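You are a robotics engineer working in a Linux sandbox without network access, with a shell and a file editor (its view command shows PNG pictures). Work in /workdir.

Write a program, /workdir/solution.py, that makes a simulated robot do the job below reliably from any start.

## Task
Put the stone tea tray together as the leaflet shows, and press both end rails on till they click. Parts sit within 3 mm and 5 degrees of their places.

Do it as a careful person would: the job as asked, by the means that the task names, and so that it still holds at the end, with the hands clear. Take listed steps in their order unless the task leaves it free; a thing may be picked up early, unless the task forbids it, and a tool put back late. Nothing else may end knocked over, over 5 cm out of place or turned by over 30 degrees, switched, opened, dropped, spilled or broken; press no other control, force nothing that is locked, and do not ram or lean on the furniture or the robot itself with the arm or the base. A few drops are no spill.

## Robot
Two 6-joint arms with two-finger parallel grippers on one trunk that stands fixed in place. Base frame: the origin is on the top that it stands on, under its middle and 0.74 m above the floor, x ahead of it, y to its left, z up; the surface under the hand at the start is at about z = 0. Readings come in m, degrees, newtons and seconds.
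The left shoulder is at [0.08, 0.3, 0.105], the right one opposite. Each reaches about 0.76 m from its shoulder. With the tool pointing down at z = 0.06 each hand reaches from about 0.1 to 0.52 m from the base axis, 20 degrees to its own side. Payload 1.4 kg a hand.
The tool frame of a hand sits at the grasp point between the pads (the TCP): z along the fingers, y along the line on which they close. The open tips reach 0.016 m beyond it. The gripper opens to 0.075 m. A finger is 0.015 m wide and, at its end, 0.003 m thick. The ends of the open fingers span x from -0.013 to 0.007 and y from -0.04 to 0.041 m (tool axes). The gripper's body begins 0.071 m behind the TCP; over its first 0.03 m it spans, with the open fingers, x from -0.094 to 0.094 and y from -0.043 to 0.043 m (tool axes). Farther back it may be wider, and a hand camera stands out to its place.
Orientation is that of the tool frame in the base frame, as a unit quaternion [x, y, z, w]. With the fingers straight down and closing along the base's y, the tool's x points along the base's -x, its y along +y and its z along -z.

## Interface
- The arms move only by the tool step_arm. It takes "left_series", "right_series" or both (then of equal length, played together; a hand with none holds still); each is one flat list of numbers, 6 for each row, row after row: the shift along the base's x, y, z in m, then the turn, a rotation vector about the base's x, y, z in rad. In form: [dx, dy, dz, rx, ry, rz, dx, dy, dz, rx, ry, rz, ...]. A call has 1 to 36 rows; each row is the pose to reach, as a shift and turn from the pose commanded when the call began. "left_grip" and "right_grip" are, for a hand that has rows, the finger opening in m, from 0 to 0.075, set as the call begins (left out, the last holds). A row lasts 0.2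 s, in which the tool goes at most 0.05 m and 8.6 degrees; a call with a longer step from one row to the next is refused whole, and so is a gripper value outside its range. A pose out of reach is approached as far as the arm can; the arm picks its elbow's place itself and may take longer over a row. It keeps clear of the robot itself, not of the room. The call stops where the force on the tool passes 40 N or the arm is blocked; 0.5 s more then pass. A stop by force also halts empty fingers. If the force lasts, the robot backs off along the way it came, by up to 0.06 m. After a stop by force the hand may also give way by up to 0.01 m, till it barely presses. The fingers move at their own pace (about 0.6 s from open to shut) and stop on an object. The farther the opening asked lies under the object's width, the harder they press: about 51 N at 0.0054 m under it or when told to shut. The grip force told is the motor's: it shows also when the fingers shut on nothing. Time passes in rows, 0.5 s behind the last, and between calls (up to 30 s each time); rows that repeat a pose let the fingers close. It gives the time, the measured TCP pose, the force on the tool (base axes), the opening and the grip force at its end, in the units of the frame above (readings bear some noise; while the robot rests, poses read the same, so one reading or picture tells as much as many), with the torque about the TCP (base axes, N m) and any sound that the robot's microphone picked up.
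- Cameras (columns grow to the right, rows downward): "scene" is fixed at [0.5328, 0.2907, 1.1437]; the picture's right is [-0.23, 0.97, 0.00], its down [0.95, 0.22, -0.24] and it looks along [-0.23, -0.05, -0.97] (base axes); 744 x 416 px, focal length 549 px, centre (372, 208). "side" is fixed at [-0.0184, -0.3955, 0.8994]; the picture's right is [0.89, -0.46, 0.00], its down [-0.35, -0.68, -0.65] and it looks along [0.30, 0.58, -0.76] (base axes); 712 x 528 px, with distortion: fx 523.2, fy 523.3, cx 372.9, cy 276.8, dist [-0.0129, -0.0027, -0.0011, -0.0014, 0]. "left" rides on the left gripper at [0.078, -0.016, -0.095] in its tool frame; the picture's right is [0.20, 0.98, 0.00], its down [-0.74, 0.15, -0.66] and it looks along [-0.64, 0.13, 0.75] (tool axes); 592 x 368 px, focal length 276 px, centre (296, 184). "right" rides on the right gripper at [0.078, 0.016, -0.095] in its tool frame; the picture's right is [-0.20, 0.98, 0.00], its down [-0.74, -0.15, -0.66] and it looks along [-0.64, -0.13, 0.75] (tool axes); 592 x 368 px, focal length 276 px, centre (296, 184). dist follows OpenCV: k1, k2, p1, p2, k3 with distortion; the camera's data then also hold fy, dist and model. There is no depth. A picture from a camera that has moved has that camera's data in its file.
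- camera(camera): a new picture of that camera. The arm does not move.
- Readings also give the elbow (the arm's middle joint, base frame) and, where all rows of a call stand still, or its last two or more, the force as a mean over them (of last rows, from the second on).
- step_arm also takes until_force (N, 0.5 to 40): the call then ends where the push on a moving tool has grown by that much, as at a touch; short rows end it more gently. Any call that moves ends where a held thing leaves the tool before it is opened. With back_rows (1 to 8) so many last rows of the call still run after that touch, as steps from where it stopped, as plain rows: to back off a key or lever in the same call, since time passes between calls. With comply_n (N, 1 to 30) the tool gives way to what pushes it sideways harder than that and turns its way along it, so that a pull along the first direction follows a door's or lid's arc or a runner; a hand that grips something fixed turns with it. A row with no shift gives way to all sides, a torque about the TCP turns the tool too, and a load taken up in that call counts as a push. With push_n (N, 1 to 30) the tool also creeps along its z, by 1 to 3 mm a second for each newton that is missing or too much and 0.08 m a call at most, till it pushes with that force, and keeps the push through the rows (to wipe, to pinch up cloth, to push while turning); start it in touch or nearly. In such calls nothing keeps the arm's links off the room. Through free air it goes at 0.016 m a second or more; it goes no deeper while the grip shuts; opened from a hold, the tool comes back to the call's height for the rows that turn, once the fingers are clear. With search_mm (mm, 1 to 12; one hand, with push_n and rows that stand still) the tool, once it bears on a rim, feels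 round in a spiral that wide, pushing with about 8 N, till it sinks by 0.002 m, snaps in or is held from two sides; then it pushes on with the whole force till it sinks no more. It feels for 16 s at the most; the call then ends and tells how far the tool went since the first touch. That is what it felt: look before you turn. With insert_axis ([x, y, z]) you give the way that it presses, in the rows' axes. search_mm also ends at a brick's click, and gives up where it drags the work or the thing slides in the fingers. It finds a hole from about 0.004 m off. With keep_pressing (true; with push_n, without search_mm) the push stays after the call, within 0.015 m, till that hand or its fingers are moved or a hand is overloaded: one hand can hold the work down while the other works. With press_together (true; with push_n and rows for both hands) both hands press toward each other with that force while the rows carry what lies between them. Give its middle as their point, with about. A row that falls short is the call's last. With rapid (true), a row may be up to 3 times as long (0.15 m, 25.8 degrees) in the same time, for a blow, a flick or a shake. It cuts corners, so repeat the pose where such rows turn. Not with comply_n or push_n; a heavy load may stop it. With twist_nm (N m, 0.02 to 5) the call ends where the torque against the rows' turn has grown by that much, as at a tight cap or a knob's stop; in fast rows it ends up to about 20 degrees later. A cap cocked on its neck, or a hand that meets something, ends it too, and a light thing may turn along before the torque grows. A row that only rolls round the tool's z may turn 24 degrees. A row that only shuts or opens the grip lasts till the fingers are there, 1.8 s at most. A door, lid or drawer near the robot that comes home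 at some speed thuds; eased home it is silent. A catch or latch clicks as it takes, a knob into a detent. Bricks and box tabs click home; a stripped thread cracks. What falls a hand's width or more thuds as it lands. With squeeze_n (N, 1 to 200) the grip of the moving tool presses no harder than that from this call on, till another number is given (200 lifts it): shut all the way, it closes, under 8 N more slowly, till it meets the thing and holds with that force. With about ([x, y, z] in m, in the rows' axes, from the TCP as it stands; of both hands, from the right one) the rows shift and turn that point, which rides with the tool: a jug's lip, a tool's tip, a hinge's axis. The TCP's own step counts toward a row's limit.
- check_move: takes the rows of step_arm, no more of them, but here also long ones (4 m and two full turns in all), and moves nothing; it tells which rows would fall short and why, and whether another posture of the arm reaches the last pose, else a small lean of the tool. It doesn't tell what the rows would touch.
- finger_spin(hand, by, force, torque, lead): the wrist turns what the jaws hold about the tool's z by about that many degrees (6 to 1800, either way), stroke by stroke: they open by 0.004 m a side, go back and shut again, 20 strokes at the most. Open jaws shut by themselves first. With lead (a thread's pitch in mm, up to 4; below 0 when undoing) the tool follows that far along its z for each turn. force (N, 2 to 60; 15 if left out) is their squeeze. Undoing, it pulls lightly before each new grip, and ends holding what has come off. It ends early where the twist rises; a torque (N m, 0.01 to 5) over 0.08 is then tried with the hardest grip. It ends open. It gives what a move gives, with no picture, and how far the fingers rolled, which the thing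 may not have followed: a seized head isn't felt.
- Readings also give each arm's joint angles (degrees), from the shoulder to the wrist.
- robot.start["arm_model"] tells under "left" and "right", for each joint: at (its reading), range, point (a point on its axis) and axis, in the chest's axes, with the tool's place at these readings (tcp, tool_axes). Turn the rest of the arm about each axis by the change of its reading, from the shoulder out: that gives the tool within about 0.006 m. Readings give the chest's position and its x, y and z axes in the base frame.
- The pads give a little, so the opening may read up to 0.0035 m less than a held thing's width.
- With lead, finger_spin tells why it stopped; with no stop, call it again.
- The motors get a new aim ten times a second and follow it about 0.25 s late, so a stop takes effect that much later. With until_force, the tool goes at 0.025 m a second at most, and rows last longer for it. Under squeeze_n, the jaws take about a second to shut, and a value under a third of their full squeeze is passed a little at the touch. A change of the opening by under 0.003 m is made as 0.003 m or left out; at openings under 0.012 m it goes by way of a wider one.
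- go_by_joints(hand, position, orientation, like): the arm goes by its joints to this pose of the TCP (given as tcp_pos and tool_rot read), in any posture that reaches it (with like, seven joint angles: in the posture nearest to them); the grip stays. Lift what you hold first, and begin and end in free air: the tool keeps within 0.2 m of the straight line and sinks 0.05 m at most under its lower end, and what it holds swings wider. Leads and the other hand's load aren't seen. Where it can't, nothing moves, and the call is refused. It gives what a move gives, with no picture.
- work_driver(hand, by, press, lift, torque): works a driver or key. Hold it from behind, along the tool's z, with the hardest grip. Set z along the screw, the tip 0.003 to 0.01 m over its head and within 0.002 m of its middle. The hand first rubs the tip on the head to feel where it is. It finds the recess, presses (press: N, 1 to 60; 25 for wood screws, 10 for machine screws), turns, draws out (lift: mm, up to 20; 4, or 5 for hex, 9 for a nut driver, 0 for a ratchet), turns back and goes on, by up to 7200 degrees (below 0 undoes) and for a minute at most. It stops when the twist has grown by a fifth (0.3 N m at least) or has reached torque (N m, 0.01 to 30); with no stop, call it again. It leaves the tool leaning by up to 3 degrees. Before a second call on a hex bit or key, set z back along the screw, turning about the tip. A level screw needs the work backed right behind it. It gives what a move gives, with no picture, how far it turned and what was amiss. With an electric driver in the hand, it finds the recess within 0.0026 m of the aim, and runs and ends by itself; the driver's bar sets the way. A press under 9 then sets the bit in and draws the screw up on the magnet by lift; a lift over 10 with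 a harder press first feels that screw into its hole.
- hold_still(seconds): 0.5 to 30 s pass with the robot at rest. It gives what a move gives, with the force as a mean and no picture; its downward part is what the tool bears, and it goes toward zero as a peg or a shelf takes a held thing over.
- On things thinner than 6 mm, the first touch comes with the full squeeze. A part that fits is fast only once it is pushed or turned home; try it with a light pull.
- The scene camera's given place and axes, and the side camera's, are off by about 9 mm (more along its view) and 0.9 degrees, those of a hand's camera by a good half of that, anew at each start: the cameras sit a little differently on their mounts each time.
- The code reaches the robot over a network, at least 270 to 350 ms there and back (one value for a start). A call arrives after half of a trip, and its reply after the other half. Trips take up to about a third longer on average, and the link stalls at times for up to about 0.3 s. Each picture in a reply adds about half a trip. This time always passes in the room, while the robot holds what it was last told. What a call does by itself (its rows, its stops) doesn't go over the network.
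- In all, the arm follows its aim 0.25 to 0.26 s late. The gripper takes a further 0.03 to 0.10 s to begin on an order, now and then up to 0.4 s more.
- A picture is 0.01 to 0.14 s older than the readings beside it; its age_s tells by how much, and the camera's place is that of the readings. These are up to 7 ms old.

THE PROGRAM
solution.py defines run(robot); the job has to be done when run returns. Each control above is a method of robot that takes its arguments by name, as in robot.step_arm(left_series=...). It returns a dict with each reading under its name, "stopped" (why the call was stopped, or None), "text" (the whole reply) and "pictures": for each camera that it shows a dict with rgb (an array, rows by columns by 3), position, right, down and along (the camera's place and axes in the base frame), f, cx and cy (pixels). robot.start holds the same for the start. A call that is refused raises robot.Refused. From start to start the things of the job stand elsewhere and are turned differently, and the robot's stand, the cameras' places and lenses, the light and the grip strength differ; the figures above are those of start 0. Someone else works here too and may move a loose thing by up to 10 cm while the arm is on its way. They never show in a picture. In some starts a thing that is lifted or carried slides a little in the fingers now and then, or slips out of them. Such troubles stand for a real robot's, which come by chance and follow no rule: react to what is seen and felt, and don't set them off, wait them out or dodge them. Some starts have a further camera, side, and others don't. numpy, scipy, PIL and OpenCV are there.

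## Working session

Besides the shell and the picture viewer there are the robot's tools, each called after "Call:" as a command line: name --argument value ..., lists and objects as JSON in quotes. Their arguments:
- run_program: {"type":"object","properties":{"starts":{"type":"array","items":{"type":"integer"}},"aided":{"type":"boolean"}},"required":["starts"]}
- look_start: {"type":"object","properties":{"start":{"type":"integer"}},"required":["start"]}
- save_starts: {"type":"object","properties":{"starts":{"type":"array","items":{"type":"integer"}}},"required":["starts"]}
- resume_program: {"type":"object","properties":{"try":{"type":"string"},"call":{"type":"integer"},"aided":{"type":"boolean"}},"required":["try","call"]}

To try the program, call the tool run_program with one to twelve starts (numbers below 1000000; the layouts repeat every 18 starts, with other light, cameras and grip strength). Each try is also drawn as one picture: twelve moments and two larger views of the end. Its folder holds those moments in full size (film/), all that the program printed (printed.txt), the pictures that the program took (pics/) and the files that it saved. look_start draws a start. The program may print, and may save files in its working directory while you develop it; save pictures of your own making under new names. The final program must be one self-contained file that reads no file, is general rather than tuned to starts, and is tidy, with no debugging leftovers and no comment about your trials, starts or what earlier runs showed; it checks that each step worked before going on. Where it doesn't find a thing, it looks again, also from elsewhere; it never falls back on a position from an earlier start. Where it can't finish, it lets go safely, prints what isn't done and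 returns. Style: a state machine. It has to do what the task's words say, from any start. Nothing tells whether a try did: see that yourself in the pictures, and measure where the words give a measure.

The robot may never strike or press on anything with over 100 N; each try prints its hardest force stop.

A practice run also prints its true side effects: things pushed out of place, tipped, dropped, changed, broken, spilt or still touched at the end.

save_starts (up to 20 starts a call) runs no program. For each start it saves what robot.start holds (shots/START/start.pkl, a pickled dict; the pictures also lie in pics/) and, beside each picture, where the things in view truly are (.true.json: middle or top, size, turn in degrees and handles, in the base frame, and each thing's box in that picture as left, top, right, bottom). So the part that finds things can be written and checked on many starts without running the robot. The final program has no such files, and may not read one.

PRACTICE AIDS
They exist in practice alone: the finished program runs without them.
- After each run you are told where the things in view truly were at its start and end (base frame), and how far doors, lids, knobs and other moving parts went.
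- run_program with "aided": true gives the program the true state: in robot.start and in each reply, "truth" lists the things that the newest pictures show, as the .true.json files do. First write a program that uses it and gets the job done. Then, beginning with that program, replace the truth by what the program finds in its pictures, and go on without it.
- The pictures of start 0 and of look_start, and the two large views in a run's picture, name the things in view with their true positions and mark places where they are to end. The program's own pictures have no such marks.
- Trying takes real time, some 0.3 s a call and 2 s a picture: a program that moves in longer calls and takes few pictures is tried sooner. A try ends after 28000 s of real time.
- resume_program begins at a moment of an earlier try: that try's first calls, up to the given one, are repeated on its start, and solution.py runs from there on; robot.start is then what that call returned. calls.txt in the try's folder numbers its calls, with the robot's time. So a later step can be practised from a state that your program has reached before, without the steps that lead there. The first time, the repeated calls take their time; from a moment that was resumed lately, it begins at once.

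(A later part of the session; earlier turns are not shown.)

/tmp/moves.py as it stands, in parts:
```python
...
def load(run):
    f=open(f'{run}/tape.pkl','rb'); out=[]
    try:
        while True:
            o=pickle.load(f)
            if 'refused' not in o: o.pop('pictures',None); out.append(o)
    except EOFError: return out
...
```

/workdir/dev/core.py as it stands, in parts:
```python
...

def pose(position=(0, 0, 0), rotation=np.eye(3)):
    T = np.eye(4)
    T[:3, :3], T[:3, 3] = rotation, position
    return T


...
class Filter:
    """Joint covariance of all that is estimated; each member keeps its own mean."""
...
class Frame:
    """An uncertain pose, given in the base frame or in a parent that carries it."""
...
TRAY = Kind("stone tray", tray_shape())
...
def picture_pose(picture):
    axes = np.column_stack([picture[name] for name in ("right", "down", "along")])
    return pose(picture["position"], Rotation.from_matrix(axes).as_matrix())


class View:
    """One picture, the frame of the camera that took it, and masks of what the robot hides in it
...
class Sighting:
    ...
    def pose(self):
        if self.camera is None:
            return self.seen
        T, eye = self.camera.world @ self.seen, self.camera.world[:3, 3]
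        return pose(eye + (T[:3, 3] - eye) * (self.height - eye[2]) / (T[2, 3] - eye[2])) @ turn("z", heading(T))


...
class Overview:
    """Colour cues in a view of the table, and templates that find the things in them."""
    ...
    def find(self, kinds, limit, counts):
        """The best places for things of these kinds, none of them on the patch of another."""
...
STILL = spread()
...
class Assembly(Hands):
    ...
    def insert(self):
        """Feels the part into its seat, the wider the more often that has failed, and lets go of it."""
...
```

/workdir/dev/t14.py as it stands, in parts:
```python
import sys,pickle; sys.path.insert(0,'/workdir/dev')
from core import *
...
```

Call:
run_program --starts '[258,400,401,402,403,404,405,406,407,408,409,410]'

```text
start 258: the program ran to its end; ended at 1177 s after 627 calls; force stops 0; side effects: none; picture: runs/053_start258/film.png
truly, at the start (base frame, m): stone tea tray middle [0.409, -0.203, 0.027], turned 5.0 degrees; drip pan middle [0.395, 0.036, 0.01], turned -2.0 degrees; notched bearer middle [0.502, 0.263, 0.01], turned -79.0 degrees; notched bearer middle [0.338, 0.192, 0.01], turned -87.0 degrees; pale slat middle [0.423, -0.582, 0.007], turned 2.0 degrees; dark slat middle [0.371, -0.536, 0.007], turned -4.0 degrees; pale slat middle [0.355, -0.402, 0.007], turned 31.0 degrees; pale slat middle [0.47, -0.712, 0.007], turned -25.0 degrees; pale slat middle [0.386, -0.498, 0.007], turned 0.0 degrees; dark slat middle [0.148, -0.608, 0.007], turned 107.0 degrees; pale slat middle [0.343, -0.623, 0.007], turned 1.0 degrees; end rail middle [0.162, -0.115, 0.015], turned 15.0 degrees; end rail middle [0.182, -0.367, 0.015], turned -8.0 degrees; rail block middle [0.182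, -0.367, 0.007], turned -98.0 degrees
truly, at the end (base frame, m): stone tea tray middle [0.339, -0.174, 0.027], turned 7.0 degrees; drip pan middle [0.339, -0.173, 0.018], turned 7.0 degrees; notched bearer middle [0.27, -0.183, 0.04], turned -173.0 degrees; notched bearer middle [0.409, -0.166, 0.04], turned -173.0 degrees; pale slat middle [0.337, -0.15, 0.048], turned 7.0 degrees; dark slat middle [0.333, -0.125, 0.048], turned 7.0 degrees; pale slat middle [0.348, -0.249, 0.048], turned 7.0 degrees; pale slat middle [0.33, -0.1, 0.048], turned 7.0 degrees; pale slat middle [0.342, -0.199, 0.048], turned 7.0 degrees; dark slat middle [0.346, -0.224, 0.048], turned -173.0 degrees; pale slat middle [0.34, -0.174, 0.048], turned 7.0 degrees; end rail middle [0.22, -0.189, 0.055], turned 7.0 degrees; end rail middle [0.458, -0.16, 0.055], turned 7.0 degrees
Setback: the end rail stays 13 mm above its seat.
The tea tray is put together.

start 400: the program ran to its end; ended at 1413 s after 608 calls; force stops 0; side effects: none; picture: runs/053_start400/film.png
truly, at the start (base frame, m): stone tea tray middle [0.408, 0.098, 0.027], turned -8.0 degrees; drip pan middle [0.386, 0.345, 0.01], turned 4.0 degrees; notched bearer middle [0.392, 0.468, 0.01], turned -86.0 degrees; notched bearer middle [0.328, 0.538, 0.01], turned 109.0 degrees; pale slat middle [0.397, -0.147, 0.007], turned -4.0 degrees; dark slat middle [0.366, -0.244, 0.007], turned -5.0 degrees; pale slat middle [0.399, -0.061, 0.007], turned -4.0 degrees; pale slat middle [0.397, -0.448, 0.007], turned 152.0 degrees; pale slat middle [0.392, -0.195, 0.007], turned 1.0 degrees; dark slat middle [0.443, -0.296, 0.007], turned -1.0 degrees; pale slat middle [0.451, -0.354, 0.007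], turned 2.0 degrees; end rail middle [0.22, 0.189, 0.015], turned 2.0 degrees; end rail middle [0.145, 0.123, 0.012], turned 172.0 degrees; rail block middle [0.22, 0.189, 0.007], turned -88.0 degrees; rail block middle [0.215, -0.055, 0.007], turned -90.0 degrees; tea tray leaflet middle [0.684, 0.065, 0.133], turned -91.0 degrees
truly, at the end (base frame, m): stone tea tray middle [0.385, 0.112, 0.027], turned -9.0 degrees; drip pan middle [0.385, 0.111, 0.018], turned -9.0 degrees; notched bearer middle [0.316, 0.123, 0.04], turned 171.0 degrees; notched bearer middle [0.455, 0.102, 0.04], turned 171.0 degrees; pale slat middle [0.382, 0.088, 0.048], turned 171.0 degrees; dark slat middle [0.377, 0.063, 0.048], turned 171.0 degrees; pale slat middle [0.374, 0.038, 0.048], turned -9.0 degrees; pale slat middle [0.396, 0.187, 0.048], turned -9.0 degrees; pale slat middle [0.385, 0.112, 0.048], turned 171.0 degrees; dark slat middle [0.392, 0.162, 0.048], turned 171.0 degrees; pale slat middle [0.388, 0.137, 0.048], turned 171.0 degrees; end rail middle [0.504, 0.093, 0.055], turned -9.0 degrees; end rail middle [0.267, 0.13, 0.055], turned 171.0 degrees
Setback: the end rail stays 14 mm above its seat.
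Setback: the end rail stays 11 mm above its seat.
The tea tray is put together.

start 401: the program ran to its end; ended at 1198 s after 534 calls; force stops 0; side effects: none; picture: runs/053_start401/film.png
truly, at the start (base frame, m): stone tea tray middle [0.387, 0.176, 0.027], turned -90.0 degrees; drip pan middle [0.398, 0.428, 0.01], turned 0.0 degrees; notched bearer middle [0.469, 0.573, 0.01], turned -99.0 degrees; notched bearer middle [0.244, 0.636, 0.01], turned 148.0 degrees; pale slat middle [0.39, -0.051, 0.007], turned 5.0 degrees; dark slat middle [0.452, -0.356, 0.007], turned 156.0 degrees; pale slat middle [0.365, 0.012, 0.007], turned -2.0 degrees; pale slat middle [0.364, -0.274, 0.007], turned -1.0 degrees; pale slat middle [0.356, -0.13, 0.007], turned 6.0 degrees; dark slat middle [0.37, -0.177, 0.007], turned 0.0 degrees; pale slat middle [0.495, -0.218, 0.007], turned -174.0 degrees; end rail middle [0.206, 0.297, 0.015], turned 24.0 degrees; end rail middle [0.154, 0.055, 0.015], turned 0.0 degrees; rail block middle [0.206, 0.297, 0.007], turned -66.0 degrees; tea tray leaflet middle [0.64, 0.297, 0.133], turned -88.0 degrees; rail block middle [0.154, 0.055, 0.007], turned -90.0 degrees
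truly, at the end (base frame, m): stone tea tray middle [0.387, 0.176, 0.027], turned -90.0 degrees; drip pan middle [0.386, 0.176, 0.018], turned -90.0 degrees; notched bearer middle [0.386, 0.105, 0.04], turned -90.0 degrees; notched bearer middle [0.387, 0.245, 0.04], turned 89.0 degrees; pale slat middle [0.412, 0.175, 0.048], turned -90.0 degrees; dark slat middle [0.337, 0.177, 0.048], turned -90.0 degrees; pale slat middle [0.462, 0.176, 0.048], turned -90.0 degrees; pale slat middle [0.361, 0.177, 0.048], turned 90.0 degrees; pale slat middle [0.386, 0.176, 0.048], turned 90.0 degrees; dark slat middle [0.436, 0.176, 0.048], turned 90.0 degrees; pale slat middle [0.311, 0.177, 0.048], turned -90.0 degrees; end rail middle [0.388, 0.296, 0.055], turned -90.0 degrees; end rail middle [0.386, 0.056, 0.055], turned 90.0 degrees
The tea tray is put together.

start 402: the program ran to its end; ended at 1150 s after 543 calls; force stops 0; side effects: none; picture: runs/053_start402/film.png
truly, at the start (base frame, m): stone tea tray middle [0.409, -0.203, 0.027], turned 5.0 degrees; drip pan middle [0.395, 0.036, 0.01], turned -2.0 degrees; notched bearer middle [0.502, 0.263, 0.01], turned -79.0 degrees; notched bearer middle [0.338, 0.192, 0.01], turned -87.0 degrees; pale slat middle [0.423, -0.582, 0.007], turned 2.0 degrees; dark slat middle [0.371, -0.536, 0.007], turned -4.0 degrees; pale slat middle [0.355, -0.402, 0.007], turned 31.0 degrees; pale slat middle [0.47, -0.712, 0.007], turned -25.0 degrees; pale slat middle [0.386, -0.498, 0.007], turned 0.0 degrees; dark slat middle [0.148, -0.608, 0.007], turned 107.0 degrees; pale slat middle [0.343, -0.623, 0.007], turned 1.0 degrees; end rail middle [0.162, -0.115, 0.015], turned 15.0 degrees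; end rail middle [0.182, -0.367, 0.015], turned -8.0 degrees; rail block middle [0.182, -0.367, 0.007], turned -98.0 degrees
truly, at the end (base frame, m): stone tea tray middle [0.381, -0.205, 0.027], turned 6.0 degrees; drip pan middle [0.381, -0.205, 0.018], turned 5.0 degrees; notched bearer middle [0.311, -0.212, 0.04], turned -174.0 degrees; notched bearer middle [0.451, -0.198, 0.04], turned -174.0 degrees; pale slat middle [0.378, -0.181, 0.048], turned 6.0 degrees; dark slat middle [0.375, -0.156, 0.048], turned 6.0 degrees; pale slat middle [0.389, -0.28, 0.048], turned 6.0 degrees; pale slat middle [0.373, -0.131, 0.048], turned 6.0 degrees; pale slat middle [0.383, -0.23, 0.048], turned 6.0 degrees; dark slat middle [0.386, -0.255, 0.048], turned -174.0 degrees; pale slat middle [0.381, -0.205, 0.048], turned 6.0 degrees; end rail middle [0.262, -0.217, 0.055], turned 6.0 degrees; end rail middle [0.501, -0.193, 0.055], turned -174.0 degrees
Setback: the end rail stays 11 mm above its seat.
The tea tray is put together.

start 403: the program ran to its end; ended at 1298 s after 489 calls; force stops 0; side effects: none; picture: runs/053_start403/film.png
truly, at the start (base frame, m): stone tea tray middle [0.367, 0.24, 0.027], turned -97.0 degrees; drip pan middle [0.319, 0.491, 0.01], turned 1.0 degrees; notched bearer middle [0.37, 0.616, 0.01], turned 92.0 degrees; notched bearer middle [0.41, 0.73, 0.01], turned 34.0 degrees; pale slat middle [0.332, -0.002, 0.007], turned 5.0 degrees; dark slat middle [0.459, -0.121, 0.007], turned -178.0 degrees; pale slat middle [0.272, 0.053, 0.007], turned 7.0 degrees; pale slat middle [0.38, -0.214, 0.007], turned 3.0 degrees; pale slat middle [0.345, -0.063, 0.007], turned -3.0 degrees; dark slat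 middle [0.37, -0.286, 0.007], turned 175.0 degrees; pale slat middle [0.318, -0.169, 0.007], turned -2.0 degrees; end rail middle [0.141, 0.375, 0.015], turned -3.0 degrees; end rail middle [0.117, 0.112, 0.015], turned 0.0 degrees; rail block middle [0.141, 0.375, 0.007], turned -93.0 degrees; yellow tea caddy middle [0.32, -0.62, 0.017], turned -90.0 degrees; green tea caddy middle [0.22, -0.62, 0.017], turned -90.0 degrees
truly, at the end (base frame, m): stone tea tray middle [0.367, 0.24, 0.027], turned -97.0 degrees; drip pan middle [0.366, 0.241, 0.018], turned -97.0 degrees; notched bearer middle [0.375, 0.31, 0.04], turned 83.0 degrees; notched bearer middle [0.358, 0.171, 0.04], turned 83.0 degrees; pale slat middle [0.392, 0.237, 0.048], turned -97.0 degrees; dark slat middle [0.416, 0.235, 0.048], turned -97.0 degrees; pale slat middle [0.441, 0.231, 0.048], turned -97.0 degrees; pale slat middle [0.292, 0.25, 0.048], turned 83.0 degrees; pale slat middle [0.367, 0.24, 0.048], turned -97.0 degrees; dark slat middle [0.317, 0.247, 0.048], turned -97.0 degrees; pale slat middle [0.342, 0.244, 0.048], turned 83.0 degrees; end rail middle [0.381, 0.359, 0.055], turned -97.0 degrees; end rail middle [0.352, 0.121, 0.055], turned 83.0 degrees
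Setback: the left arm was stopped: stopped in row 4 (left hand): the held thing left the tool; the commanded pose is now the measured one.
Setback: the left arm was stopped: stopped in row 17 (left hand): the held thing left the tool; the commanded pose is now the measured one.
The tea tray is put together.

start 404: the program ran to its end; ended at 1287 s after 499 calls; force stops 0; side effects: none; picture: runs/053_start404/film.png
truly, at the start (base frame, m): stone tea tray middle [0.405, 0.174, 0.027], turned -83.0 degrees; drip pan middle [0.387, 0.442, 0.01], turned 176.0 degrees; notched bearer middle [0.331, 0.56, 0.01], turned -91.0 degrees; notched bearer middle [0.368, 0.673, 0.01], turned -64.0 degrees; pale slat middle [0.384, -0.046, 0.007], turned 3.0 degrees; dark slat middle [0.396, -0.32, 0.007], turned 175.0 degrees; pale slat middle [0.366, -0.011, 0.007], turned 0.0 degrees; pale slat middle [0.372, -0.271, 0.007], turned 0.0 degrees; pale slat middle [0.289, -0.114, 0.007], turned 6.0 degrees; dark slat middle [0.563, -0.083, 0.007], turned 1.0 degrees; pale slat middle [0.428, -0.232, 0.007], turned -2.0 degrees; end rail middle [0.162, 0.476, 0.012], turned -16.0 degrees; end rail middle [0.164, 0.096, 0.015], turned 12.0 degrees; rail block middle [0.215, 0.295, 0.007], turned -90.0 degrees; tea tray leaflet middle [0.69, 0.228, 0.133], turned -88.0 degrees; rail block middle [0.164, 0.096, 0.007], turned -78.0 degrees
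truly, at the end (base frame, m): stone tea tray middle [0.405, 0.174, 0.027], turned -83.0 degrees; drip pan middle [0.405, 0.174, 0.018], turned 97.0 degrees; notched bearer middle [0.414, 0.104, 0.04], turned -83.0 degrees; notched bearer middle [0.396, 0.243, 0.04], turned -83.0 degrees; pale slat middle [0.38, 0.171, 0.048], turned -83.0 degrees; dark slat middle [0.455, 0.18, 0.048], turned -83.0 degrees; pale slat middle [0.331, 0.164, 0.048], turned -83.0 degrees; pale slat middle [0.48, 0.184, 0.048], turned 97.0 degrees; pale slat middle [0.405, 0.173, 0.048], turned -83.0 degrees; dark slat middle [0.355, 0.168, 0.048], turned 97.0 degrees; pale slat middle [0.43, 0.177, 0.048], turned 97.0 degrees; end rail middle [0.42, 0.054, 0.055], turned -83.0 degrees; end rail middle [0.39, 0.293, 0.055], turned 97.0 degrees
Setback: the left arm was stopped: stopped in row 12 (left hand): the held thing left the tool; the commanded pose is now the measured one.
Setback: the bearer stays 25 mm above its seat.
The tea tray is put together.

start 405: the program ran to its end; ended at 1164 s after 468 calls; force stops 0; side effects: none; picture: runs/053_start405/film.png
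truly, at the start (base frame, m): stone tea tray middle [0.341, 0.223, 0.027], turned -108.0 degrees; drip pan middle [0.33, 0.49, 0.01], turned 0.0 degrees; notched bearer middle [0.295, 0.651, 0.01], turned -77.0 degrees; notched bearer middle [0.347, 0.736, 0.01], turned -73.0 degrees; pale slat middle [0.345, 0.007, 0.007], turned 0.0 degrees; dark slat middle [0.309, -0.091, 0.007], turned 2.0 degrees; pale slat middle [0.32, 0.04, 0.007], turned 0.0 degrees; pale slat middle [0.316, -0.28, 0.007], turned -9.0 degrees; pale slat middle [0.345, -0.04, 0.007], turned -7.0 degrees; dark slat middle [0.359, -0.139, 0.007], turned -4.0 degrees; pale slat middle [0.344, -0.204, 0.007], turned 10.0 degrees; end rail middle [0.154, 0.341, 0.015], turned -5.0 degrees; end rail middle [0.143, 0.072, 0.015], turned 5.0 degrees; tea tray leaflet middle [0.63, 0.231, 0.133], turned -97.0 degrees; rail block middle [0.154, 0.341, 0.007], turned -95.0 degrees; yellow tea caddy middle [0.32, -0.62, 0.017], turned -90.0 degrees
truly, at the end (base frame, m): stone tea tray middle [0.341, 0.223, 0.027], turned -108.0 degrees; drip pan middle [0.34, 0.223, 0.018], turned 72.0 degrees; notched bearer middle [0.361, 0.29, 0.04], turned -107.0 degrees; notched bearer middle [0.319, 0.156, 0.04], turned -107.0 degrees; pale slat middle [0.364, 0.215, 0.048], turned 73.0 degrees; dark slat middle [0.387, 0.208, 0.048], turned 73.0 degrees; pale slat middle [0.412, 0.201, 0.048], turned 73.0 degrees; pale slat middle [0.268, 0.246, 0.048], turned -107.0 degrees; pale slat middle [0.34, 0.223, 0.048], turned 73.0 degrees; dark slat middle [0.292, 0.238, 0.048], turned -107.0 degrees; pale slat middle [0.316, 0.23, 0.048], turned -107.0 degrees; end rail middle [0.377, 0.338, 0.055], turned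 -107.0 degrees; end rail middle [0.304, 0.109, 0.055], turned 72.0 degrees
The tea tray is put together.

start 406: the program ran to its end; ended at 1291 s after 484 calls; force stops 0; side effects: none; picture: runs/053_start406/film.png
truly, at the start (base frame, m): stone tea tray middle [0.414, 0.157, 0.027], turned 86.0 degrees; drip pan middle [0.377, 0.429, 0.01], turned 4.0 degrees; notched bearer middle [0.383, 0.577, 0.01], turned 92.0 degrees; notched bearer middle [0.436, 0.685, 0.01], turned -42.0 degrees; pale slat middle [0.392, -0.061, 0.007], turned -4.0 degrees; dark slat middle [0.356, -0.137, 0.007], turned -4.0 degrees; pale slat middle [0.362, -0.016, 0.007], turned 4.0 degrees; pale slat middle [0.502, -0.32, 0.007], turned -167.0 degrees; pale slat middle [0.386, -0.098, 0.007], turned 0.0 degrees; dark slat middle [0.399, -0.177, 0.007], turned 2.0 degrees; pale slat middle [0.348, -0.243, 0.007], turned -4.0 degrees; end rail middle [0.27, 0.202, 0.012], turned -179.0 degrees; end rail middle [0.166, 0.068, 0.015], turned -18.0 degrees; rail block middle [0.215, 0.295, 0.007], turned -90.0 degrees; tea tray leaflet middle [0.678, 0.113, 0.133], turned -94.0 degrees; rail block middle [0.166, 0.068, 0.007], turned -108.0 degrees
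truly, at the end (base frame, m): stone tea tray middle [0.414, 0.157, 0.027], turned 86.0 degrees; drip pan middle [0.414, 0.158, 0.018], turned -93.0 degrees; notched bearer middle [0.418, 0.227, 0.04], turned 86.0 degrees; notched bearer middle [0.409, 0.087, 0.04], turned -93.0 degrees; pale slat middle [0.439, 0.156, 0.048], turned -94.0 degrees; dark slat middle [0.464, 0.155, 0.048], turned -94.0 degrees; pale slat middle [0.488, 0.153, 0.048], turned 86.0 degrees; pale slat middle [0.338, 0.163, 0.048], turned -94.0 degrees; pale slat middle [0.414, 0.158, 0.048], turned -94.0 degrees; dark slat middle [0.364, 0.161, 0.048], turned 86.0 degrees; pale slat middle [0.389, 0.16, 0.048], turned 86.0 degrees; end rail middle [0.421, 0.277, 0.055], turned -93.0 degrees; end rail middle [0.407, 0.037, 0.055], turned 86.0 degrees
Setback: the left arm was stopped: stopped in row 5 (left hand): the held thing left the tool; the commanded pose is now the measured one.
The tea tray is put together.

start 407: the program ran to its end; ended at 1494 s after 739 calls; force stops 0; side effects: none; picture: runs/053_start407/film.png
truly, at the start (base frame, m): stone tea tray middle [0.414, 0.16, 0.027], turned -91.0 degrees; drip pan middle [0.437, 0.476, 0.01], turned -89.0 degrees; notched bearer middle [0.358, 0.709, 0.01], turned 114.0 degrees; notched bearer middle [0.414, 0.633, 0.01], turned 90.0 degrees; pale slat middle [0.317, -0.031, 0.007], turned 14.0 degrees; dark slat middle [0.331, -0.313, 0.007], turned -2.0 degrees; pale slat middle [0.409, -0.18, 0.007], turned 0.0 degrees; pale slat middle [0.368, -0.271, 0.007], turned -3.0 degrees; pale slat middle [0.434, -0.122, 0.007], turned 1.0 degrees; dark slat middle [0.38, -0.39, 0.007], turned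 -12.0 degrees; pale slat middle [0.377, -0.223, 0.007], turned 5.0 degrees; end rail middle [0.203, 0.357, 0.015], turned 14.0 degrees; end rail middle [0.151, 0.105, 0.015], turned -10.0 degrees; rail block middle [0.203, 0.357, 0.007], turned -76.0 degrees; tea tray leaflet middle [0.643, 0.171, 0.133], turned -92.0 degrees; rail block middle [0.151, 0.105, 0.007], turned -100.0 degrees
truly, at the end (base frame, m): stone tea tray middle [0.414, 0.16, 0.027], turned -91.0 degrees; drip pan middle [0.414, 0.159, 0.018], turned 89.0 degrees; notched bearer middle [0.413, 0.09, 0.04], turned 89.0 degrees; notched bearer middle [0.415, 0.23, 0.04], turned 89.0 degrees; pale slat middle [0.489, 0.158, 0.048], turned -91.0 degrees; dark slat middle [0.464, 0.159, 0.048], turned 89.0 degrees; pale slat middle [0.414, 0.16, 0.048], turned 89.0 degrees; pale slat middle [0.34, 0.16, 0.048], turned 89.0 degrees; pale slat middle [0.439, 0.16, 0.048], turned 89.0 degrees; dark slat middle [0.364, 0.16, 0.048], turned 89.0 degrees; pale slat middle [0.389, 0.161, 0.048], turned 89.0 degrees; end rail middle [0.416, 0.28, 0.055], turned -91.0 degrees; end rail middle [0.412, 0.04, 0.055], turned 89.0 degrees
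Setback: the left arm was stopped: stopped in row 5 (left hand): the held thing left the tool; the commanded pose is now the measured one.
Setback: the dark slat is not under the hand.
Setback: the left arm was stopped: stopped in row 9 (left hand): the held thing left the tool; the commanded pose is now the measured one.
The tea tray is put together.

start 408: the program ran to its end; ended at 1356 s after 582 calls; force stops 0; side effects: none; picture: runs/053_start408/film.png
truly, at the start (base frame, m): stone tea tray middle [0.432, 0.169, 0.027], turned -84.0 degrees; drip pan middle [0.411, 0.433, 0.01], turned 0.0 degrees; notched bearer middle [0.502, 0.568, 0.01], turned 87.0 degrees; notched bearer middle [0.47, 0.66, 0.01], turned -51.0 degrees; pale slat middle [0.418, -0.054, 0.007], turned 6.0 degrees; dark slat middle [0.445, -0.131, 0.007], turned 1.0 degrees; pale slat middle [0.385, -0.003, 0.007], turned 2.0 degrees; pale slat middle [0.248, -0.251, 0.007], turned 3.0 degrees; pale slat middle [0.386, -0.098, 0.007], turned 0.0 degrees; dark slat middle [0.287, -0.173, 0.007], turned 4.0 degrees; pale slat middle [0.256, -0.348, 0.007], turned 17.0 degrees; end rail middle [0.245, 0.279, 0.015], turned -1.0 degrees; end rail middle [0.158, 0.261, 0.012], turned 3.0 degrees; rail block middle [0.245, 0.279, 0.007], turned -91.0 degrees; tea tray leaflet middle [0.696, 0.262, 0.133], turned -90.0 degrees; rail block middle [0.215, 0.045, 0.007], turned -90.0 degrees
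truly, at the end (base frame, m): stone tea tray middle [0.432, 0.169, 0.027], turned -84.0 degrees; drip pan middle [0.432, 0.169, 0.018], turned -84.0 degrees; notched bearer middle [0.439, 0.099, 0.04], turned 96.0 degrees; notched bearer middle [0.424, 0.239, 0.04], turned -84.0 degrees; pale slat middle [0.407, 0.167, 0.048], turned -84.0 degrees; dark slat middle [0.482, 0.174, 0.048], turned -84.0 degrees; pale slat middle [0.357, 0.161, 0.048], turned -84.0 degrees; pale slat middle [0.456, 0.172, 0.048], turned -84.0 degrees; pale slat middle [0.432, 0.17, 0.048], turned -84.0 degrees; dark slat middle [0.382, 0.164, 0.048], turned 96.0 degrees; pale slat middle [0.506, 0.176, 0.048], turned -84.0 degrees; end rail middle [0.419, 0.288, 0.055], turned 96.0 degrees; end rail middle [0.445, 0.05, 0.055], turned -84.0 degrees
Setback: the pale slat is not under the hand.
Setback: the end rail stays 15 mm above its seat.
The tea tray is put together.

start 409: the program ran to its end; ended at 1221 s after 521 calls; force stops 0; side effects: none; picture: runs/053_start409/film.png
truly, at the start (base frame, m): stone tea tray middle [0.411, 0.151, 0.027], turned -88.0 degrees; drip pan middle [0.42, 0.417, 0.01], turned -2.0 degrees; notched bearer middle [0.442, 0.555, 0.01], turned -82.0 degrees; notched bearer middle [0.218, 0.638, 0.01], turned 74.0 degrees; pale slat middle [0.357, -0.052, 0.007], turned -6.0 degrees; dark slat middle [0.391, -0.139, 0.007], turned -2.0 degrees; pale slat middle [0.37, -0.01, 0.007], turned 0.0 degrees; pale slat middle [0.259, -0.313, 0.007], turned -19.0 degrees; pale slat middle [0.398, -0.094, 0.007], turned 0.0 degrees; dark slat middle [0.407, -0.184, 0.007], turned -6.0 degrees; pale slat middle [0.282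, -0.235, 0.007], turned -4.0 degrees; end rail middle [0.228, 0.308, 0.015], turned 5.0 degrees; end rail middle [0.153, 0.058, 0.015], turned -26.0 degrees; rail block middle [0.228, 0.308, 0.007], turned -85.0 degrees; tea tray leaflet middle [0.682, 0.298, 0.133], turned -85.0 degrees; rail block middle [0.153, 0.058, 0.007], turned -116.0 degrees
truly, at the end (base frame, m): stone tea tray middle [0.411, 0.151, 0.027], turned -88.0 degrees; drip pan middle [0.41, 0.151, 0.018], turned -88.0 degrees; notched bearer middle [0.408, 0.221, 0.04], turned -88.0 degrees; notched bearer middle [0.413, 0.082, 0.04], turned 92.0 degrees; pale slat middle [0.386, 0.151, 0.048], turned -88.0 degrees; dark slat middle [0.36, 0.151, 0.048], turned 92.0 degrees; pale slat middle [0.335, 0.15, 0.048], turned -88.0 degrees; pale slat middle [0.485, 0.154, 0.048], turned 92.0 degrees; pale slat middle [0.411, 0.152, 0.048], turned -88.0 degrees; dark slat middle [0.46, 0.153, 0.048], turned 92.0 degrees; pale slat middle [0.436, 0.153, 0.048], turned 92.0 degrees; end rail middle [0.414, 0.031, 0.055], turned 92.0 degrees; end rail middle [0.407, 0.271, 0.055], turned 92.0 degrees
Setback: the pale slat stays 18 mm above its seat.
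The tea tray is put together.

start 410: the program ran to its end; ended at 1334 s after 511 calls; force stops 0; side effects: none; picture: runs/053_start410/film.png
truly, at the start (base frame, m): stone tea tray middle [0.363, 0.148, 0.027], turned 177.0 degrees; drip pan middle [0.369, 0.374, 0.01], turned 2.0 degrees; notched bearer middle [0.369, 0.507, 0.01], turned 85.0 degrees; notched bearer middle [0.308, 0.614, 0.01], turned -45.0 degrees; pale slat middle [0.357, -0.11, 0.007], turned 1.0 degrees; dark slat middle [0.394, -0.195, 0.007], turned 5.0 degrees; pale slat middle [0.377, -0.021, 0.007], turned -3.0 degrees; pale slat middle [0.399, -0.384, 0.007], turned 173.0 degrees; pale slat middle [0.336, -0.148, 0.007], turned 0.0 degrees; dark slat middle [0.406, -0.24, 0.007], turned 0.0 degrees; pale slat middle [0.359, -0.285, 0.007], turned -3.0 degrees; end rail middle [0.163, 0.284, 0.015], turned -13.0 degrees; end rail middle [0.131, -0.033, 0.015], turned 15.0 degrees; rail block middle [0.163, 0.284, 0.007], turned -103.0 degrees; tea tray leaflet middle [0.643, 0.105, 0.133], turned -94.0 degrees; rail block middle [0.131, -0.033, 0.007], turned -75.0 degrees
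truly, at the end (base frame, m): stone tea tray middle [0.363, 0.148, 0.027], turned 177.0 degrees; drip pan middle [0.362, 0.147, 0.018], turned -2.0 degrees; notched bearer middle [0.433, 0.145, 0.04], turned -3.0 degrees; notched bearer middle [0.292, 0.15, 0.04], turned 178.0 degrees; pale slat middle [0.361, 0.123, 0.048], turned 178.0 degrees; dark slat middle [0.359, 0.098, 0.048], turned 178.0 degrees; pale slat middle [0.359, 0.073, 0.048], turned -2.0 degrees; pale slat middle [0.365, 0.222, 0.048], turned -2.0 degrees; pale slat middle [0.362, 0.148, 0.048], turned 178.0 degrees; dark slat middle [0.364, 0.197, 0.048], turned 178.0 degrees; pale slat middle [0.363, 0.173, 0.048], turned 178.0 degrees; end rail middle [0.482, 0.142, 0.055], turned 177.0 degrees; end rail middle [0.243, 0.153, 0.055], turned -3.0 degrees
Setback: the left arm has no clear way.
The tea tray is put together.
```

```bash
cd /workdir; cat /tmp/meas.py; grep -n "def tray_shift" -A32 src/f_plan.py; ls runs/053_start258/pics | grep scene.png | tr '\n' ' '; cat > /tmp/tr.py <<'EOF'
import sys, json, glob, os
sys.path.insert(0,'/workdir/dev')
from core import *
from PIL import Image
ims=[]
fs=sorted(glob.glob(sys.argv[1]+'/pics/*_scene.png'),key=lambda f:int(os.path.basename(f).split('_')[0]))
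for f in fs:
    pic=json.load(open(f[:-4]+'.json')); pic['rgb']=np.array(Image.open(f).convert('RGB'))
    F=Filter(); v=View(pic,Frame(F,picture_pose(pic),STILL))
    s=Overview(v).find([TRAY],0.3,{TRAY:1})
    print(os.path.basename(f),[(t.pose[:2,3]*1e3).round() for t in s])
    im=np.array(Image.open(f).convert('RGB'))[...,::-1].copy(); cv2.putText(im,os.path.basename(f),(5,18),0,.6,(0,255,255),2); ims.append(im)
ims=ims[:6]
while len(ims)%2: ims.append(ims[0]*0)
cv2.imwrite('/workdir/viz/tray258.png',np.vstack([np.hstack(ims[i:i+2]) for i in range(0,len(ims),2)]))
EOF
python3 /tmp/tr.py runs/053_start258
```

```text
import numpy as np
D="""212|363 148 177|n 362 147 18 -2;b 433 145 40 -2;b 293 150 40 178;p 361 123 48 178;d 360 98 48 178;p 359 73 48 -2;p 366 223 48 -2;p 362 148 48 178;d 364 197 48 178;p 363 173 48 178;r 482 142 55 -2;r 243 153 55 -3
213|366 164 -92|n 365 164 18 88;b 368 234 40 -92;b 363 93 40 -92;p 341 165 48 88;d 415 161 48 88;p 440 161 48 -92;p 291 166 48 88;p 366 164 48 -92;d 315 166 48 88;p 391 162 48 88;r 370 284 55 88;r 362 44 55 88
214|398 242 -92|n 398 242 18 -92;b 400 312 40 -92;b 396 172 40 88;p 398 241 48 -92;d 448 241 48 -91;p 473 239 48 -92;p 323 245 48 88;p 423 241 48 -92;d 348 244 48 -92;p 373 243 48 -91;r 402 362 55 -92;r 394 122 55 -92
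215|365 226 68|n 365 226 18 68;b 391 291 40 -112;b 339 160 40 -112;p 435 197 48 68;d 412 206 48 68;p 389 217 48 68;p 365 227 48 -112;p 296 254 48 -112;d 319 244 48 -112;p 342 234 48 -112;r 410 337 55 -112;r 320 115 55 68
216|372 240 -85|n 371 241 18 -85;b 378 171 40 -85;b 365 310 40 -85;p 347 238 48 -85;d 322 235 48 -85;p 297 234 48 -85;p 446 248 48 95;p 372 239 48 -85;d 421 244 48 95;p 396 242 48 95;r 383 121 55 -85;r 361 360 55 95
217|433 239 -92|n 434 241 18 -91;b 435 309 40 -92;b 431 168 40 88;p 508 237 48 88;d 483 237 48 -92;p 458 237 48 -92;p 358 241 48 88;p 433 240 48 -92;d 384 241 48 -92;p 408 240 48 88;r 437 359 55 88;r 430 119 55 88
218|389 217 -97|n 388 219 18 -97;b 397 287 40 -97;b 380 147 40 -97;p 413 214 48 -97;d 438 210 48 -97;p 463 208 48 -97;p 314 227 48 83;p 389 216 48 -97;d 339 224 48 -97;p 364 221 48 83;r 404 336 55 -98;r 373 98 55 83
219|432 174 -94|n 432 176 18 -94;b 436 244 40 -94;b 428 104 40 -93;p 457 174 48 -94;d 382 178 48 87;p 507 171 48 -93;p 357 180 48 -93;p 432 175 48 -93;d 482 171 48 86;p 407 176 48 87;r 440 294 55 -94;r 425 54 55 86
221|387 176 -90|n 387 176 18 -90;b 387 246 40 -90;b 386 106 40 90;p 362 177 48 -90;d 436 176 48 -90;p 312 175 48 -91;p 411 175 48 89;p 386 175 48 90;d 336 177 48 90;p 461 176 48 -90;r 386 56 55 -90;r 388 296 55 89
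223|367 240 -97|n 367 241 18 -97;b 375 310 40 83;b 358 171 40 83;p 392 236 48 -97;d 416 235 48 -97;p 441 231 48 -97;p 293 250 48 83;p 367 241 48 -97;d 317 246 48 -97;p 342 244 48 83;r 381 359 55 -97;r 352 121 55 83
224|405 174 -83|n 405 174 18 97;b 413 104 40 -83;b 396 243 40 -83;p 380 170 48 -83;d 454 179 48 -83;p 330 164 48 -83;p 479 184 48 97;p 405 173 48 -83;d 355 168 48 97;p 430 177 48 97;r 420 54 55 -83;r 390 293 55 97
292|385 112 -9|n 384 113 18 -9;b 316 123 40 171;b 455 101 40 171;p 382 87 48 171;d 378 62 48 171;p 373 38 48 -9;p 396 186 48 -9;p 385 112 48 171;d 392 161 48 171;p 389 136 48 171;r 504 94 55 -9;r 267 130 55 171"""
S={'n':[(0,0,18)],'b':[(70,0,40),(-70,0,40)],'p':[(0,y,48) for y in(-75,-25,0,25,75)],'d':[(0,50,48),(0,-50,48)],'r':[(120,0,55),(-120,0,55)]}
for l in D.split('\n'):
    s,t,ps=l.split('|'); x,y,a=map(float,t.split()); c,n=np.cos(np.radians(a)),np.sin(np.radians(a)); left={k:list(v) for k,v in S.items()}; worst=(0,''); wa=0
    for p in ps.split(';'):
        k,*v=p.split(); X,Y,Z,A=map(float,v); loc=np.array([c*(X-x)+n*(Y-y),-n*(X-x)+c*(Y-y),Z])
        seat=min(left[k],key=lambda q:np.linalg.norm(loc-q)); left[k].remove(seat)
        worst=max(worst,(round(float(np.linalg.norm(loc-seat)),1),k)); wa=max(wa,abs((A-a+90)%180-90))
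    print(s,'worst mm',worst,'deg',wa,'unfilled',sum(map(len,left.values())))
234:    def tray_shift(self, arm, tray, places, moved):
235-        """The free move of the tray that makes its places easiest to reach, also if it ends a little off;
236-        None if none helps. Unless a seat is hard to reach, the tray keeps well clear of other things and,
237-        with what it has `moved` already, near its place."""
238-        def mean_lean(step):
239-            return np.mean([max(EASY_LEAN, lean_needed(arm, pose(step + off) @ tray, places)) for off in PULL_ERRORS])
240-
241-        inward = (arm.base - tray)[:3, 3] * (1, 1, 0) * np.sign(apart(arm.base, tray) - 0.3)
242-        best, move = mean_lean(0), None
243-        for length, angle in itertools.product((0.014, 0.022, 0.032, 0.042), (0, 15, -15, 30, -30)):
244-            step = apply(turn("z", angle), inward) * length / np.linalg.norm(inward)
245-            room = self.distance(apply(pose(step + 0.013 * UP) @ tray, skin(TRAY.shape)), 1).min()
246-            if room > 3 * MM and (best > HARD_LEAN or room > 9 * MM and np.linalg.norm(moved + step) < 0.046):
247-                lean = mean_lean(step)
248-                lean += -length * np.cos(angle * DEG) if lean == OUT_OF_REACH else length / 0.01
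249-                if lean < best:
250-                    best, move = lean, step
251-        return move
252-
253-    def tray_handle(self, arm, tray, move):
254-        """The plan to shift the tray by one of its walls: in line with its middle, and with room
255-        for the wrist to brace itself."""
256-        best = Plan(np.inf, arm, None, None, None)
257-        for wall in WALLS:
258-            for cost, hold, pick in self.picks(arm, WALL, tray @ wall):
259-                q = reach(arm, pose(move) @ tray @ wall @ pick)
260-                if q is not None and np.allclose(hold, pick):
261-                    lever = np.cross((tray @ wall @ pick - tray)[:3, 3], move)[2] / np.linalg.norm(move)
262-                    cost += abs(lever) / 0.03 + max(0, q[3] - 62) / 3
263-                    best = Plan(cost, arm, wall, pick, pose(move)) if cost < best.cost else best
264-        return best
265-
266-    def slide(self, arms, kind, source):
000_scene.png 008_scene.png 088_scene.png 103_scene.png 000_scene.png [array([ 390., -185.])]
008_scene.png [array([ 390., -185.])]
088_scene.png [array([ 319., -156.])]
103_scene.png [array([ 323., -159.])]
```

View /workdir/runs/053_start258/film.png

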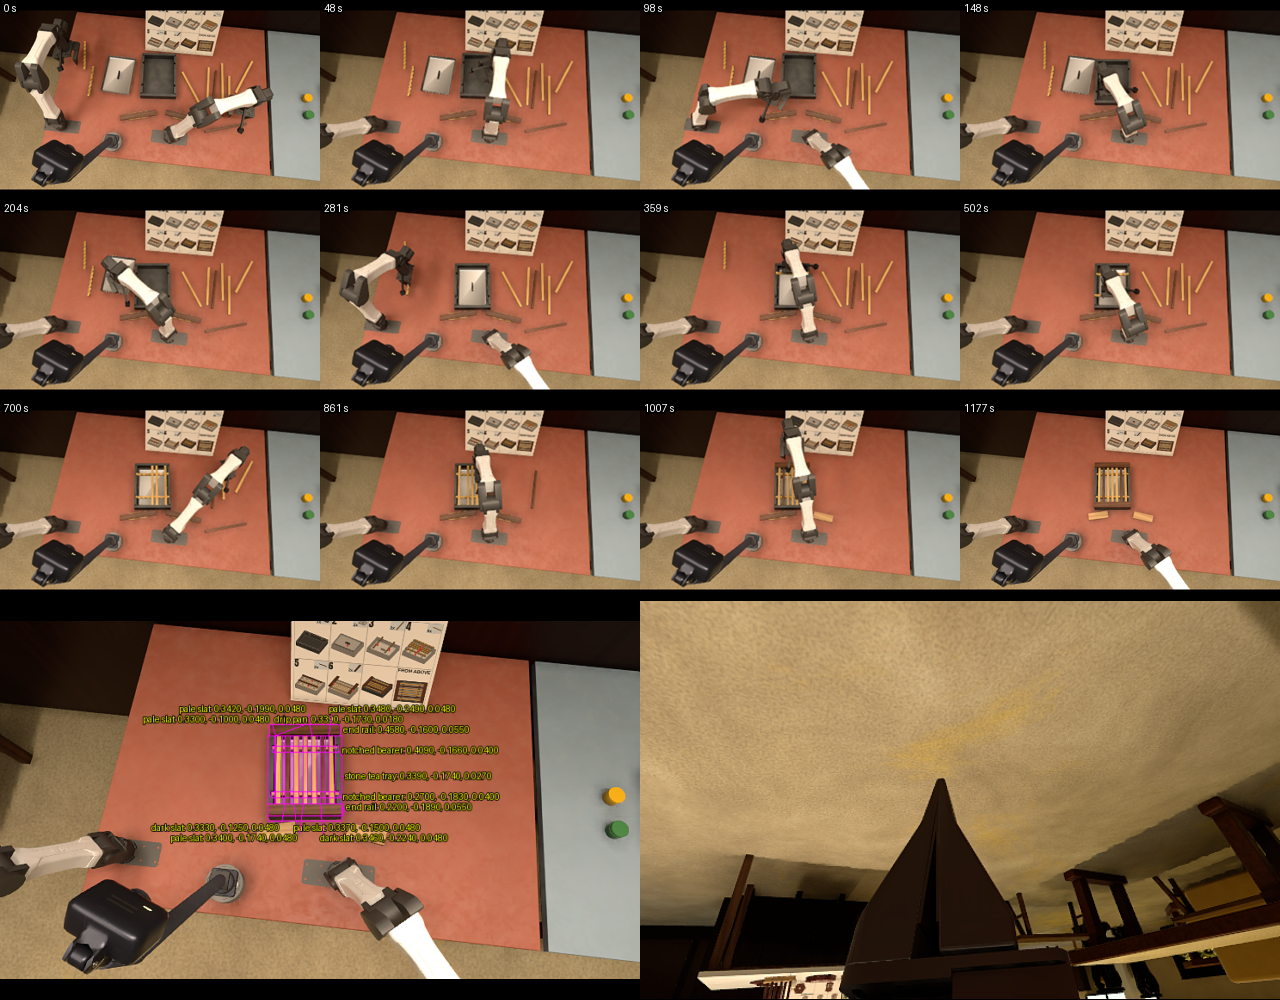

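```bash
cd /workdir; sed -n 44,92p runs/053_start258/calls.txt | cut -c1-60 | tr '\n' ';'; echo; ls runs/053_start258/pics/*.png | xargs -n1 basename | awk -F_ '$1+0>55 && $1+0<125' | tr '\n' ' '; echo; cat > /tmp/tr2.py <<'EOF'
import sys, json, glob, os
sys.path.insert(0,'/workdir/dev')
from core import *
from PIL import Image
ims=[]
fs=sorted(glob.glob(sys.argv[1]+'/pics/*.png'),key=lambda f:int(os.path.basename(f).split('_')[0]))
fs=[f for f in fs if int(sys.argv[2])<=int(os.path.basename(f).split('_')[0])<=int(sys.argv[3])][:12]
for f in fs:
    pic=json.load(open(f[:-4]+'.json'))
    print(os.path.basename(f),pic['position'])
    im=cv2.resize(cv2.imread(f),(444,276)); im=(255*(im/255.)**.7).astype('u1'); cv2.putText(im,os.path.basename(f),(5,18),0,.6,(0,255,255),2); ims.append(im)
while len(ims)%3: ims.append(ims[0]*0)
cv2.imwrite('/workdir/viz/tray258.png',np.vstack([np.hstack(ims[i:i+3]) for i in range(0,len(ims),3)]))
EOF
python3 /tmp/tr2.py runs/053_start258 56 104
```

```text
44 143.1 s camera;45 148.2 s step_arm;46 148.5 s camera;47 152.1 s step_arm;48 152.4 s camera;49 155.2 s step_arm;50 155.6 s camera;51 157.0 s step_arm;52 158.4 s step_arm;53 159.9 s step_arm;54 161.6 s step_arm;55 163.3 s step_arm;56 164.7 s step_arm;57 166.2 s step_arm;58 167.5 s step_arm;59 168.7 s step_arm;60 170.0 s step_arm;61 171.2 s step_arm;62 173.4 s step_arm;63 175.0 s step_arm;64 177.9 s step_arm;65 186.0 s step_arm;66 190.4 s step_arm;67 190.7 s camera;68 200.7 s step_arm;69 203.9 s step_arm;70 204.3 s camera;71 208.6 s step_arm;72 208.9 s camera;73 210.4 s step_arm;74 212.8 s step_arm;75 213.1 s camera;76 214.6 s step_arm;77 217.3 s step_arm;78 221.7 s step_arm;79 222.1 s camera;80 222.6 s camera;81 224.8 s step_arm;82 225.1 s camera;83 227.1 s step_arm;84 227.5 s camera;85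 229.7 s step_arm;86 230.0 s camera;87 232.0 s step_arm;88 234.9 s step_arm;89 238.6 s step_arm;90 238.9 s camera;91 240.1 s step_arm;92 241.6 s step_arm;
060_right.png 063_right.png 065_right.png 067_right.png 088_scene.png 092_right.png 094_right.png 097_right.png 102_right.png 103_scene.png 105_right.png 107_right.png 109_right.png 114_right.png 120_right.png 
060_right.png [0.2602, -0.1723, 0.261]
063_right.png [0.2774, -0.2913, 0.1791]
065_right.png [0.237, -0.2672, 0.1817]
067_right.png [0.2364, -0.266, 0.1542]
088_scene.png [-0.1179, -0.2455, 1.2169]
092_right.png [0.1789, -0.0787, 0.2121]
094_right.png [0.3029, 0.0534, 0.1343]
097_right.png [0.3039, 0.0519, 0.11]
102_right.png [0.2463, -0.169, 0.1774]
103_scene.png [-0.1179, -0.2455, 1.2169]
```

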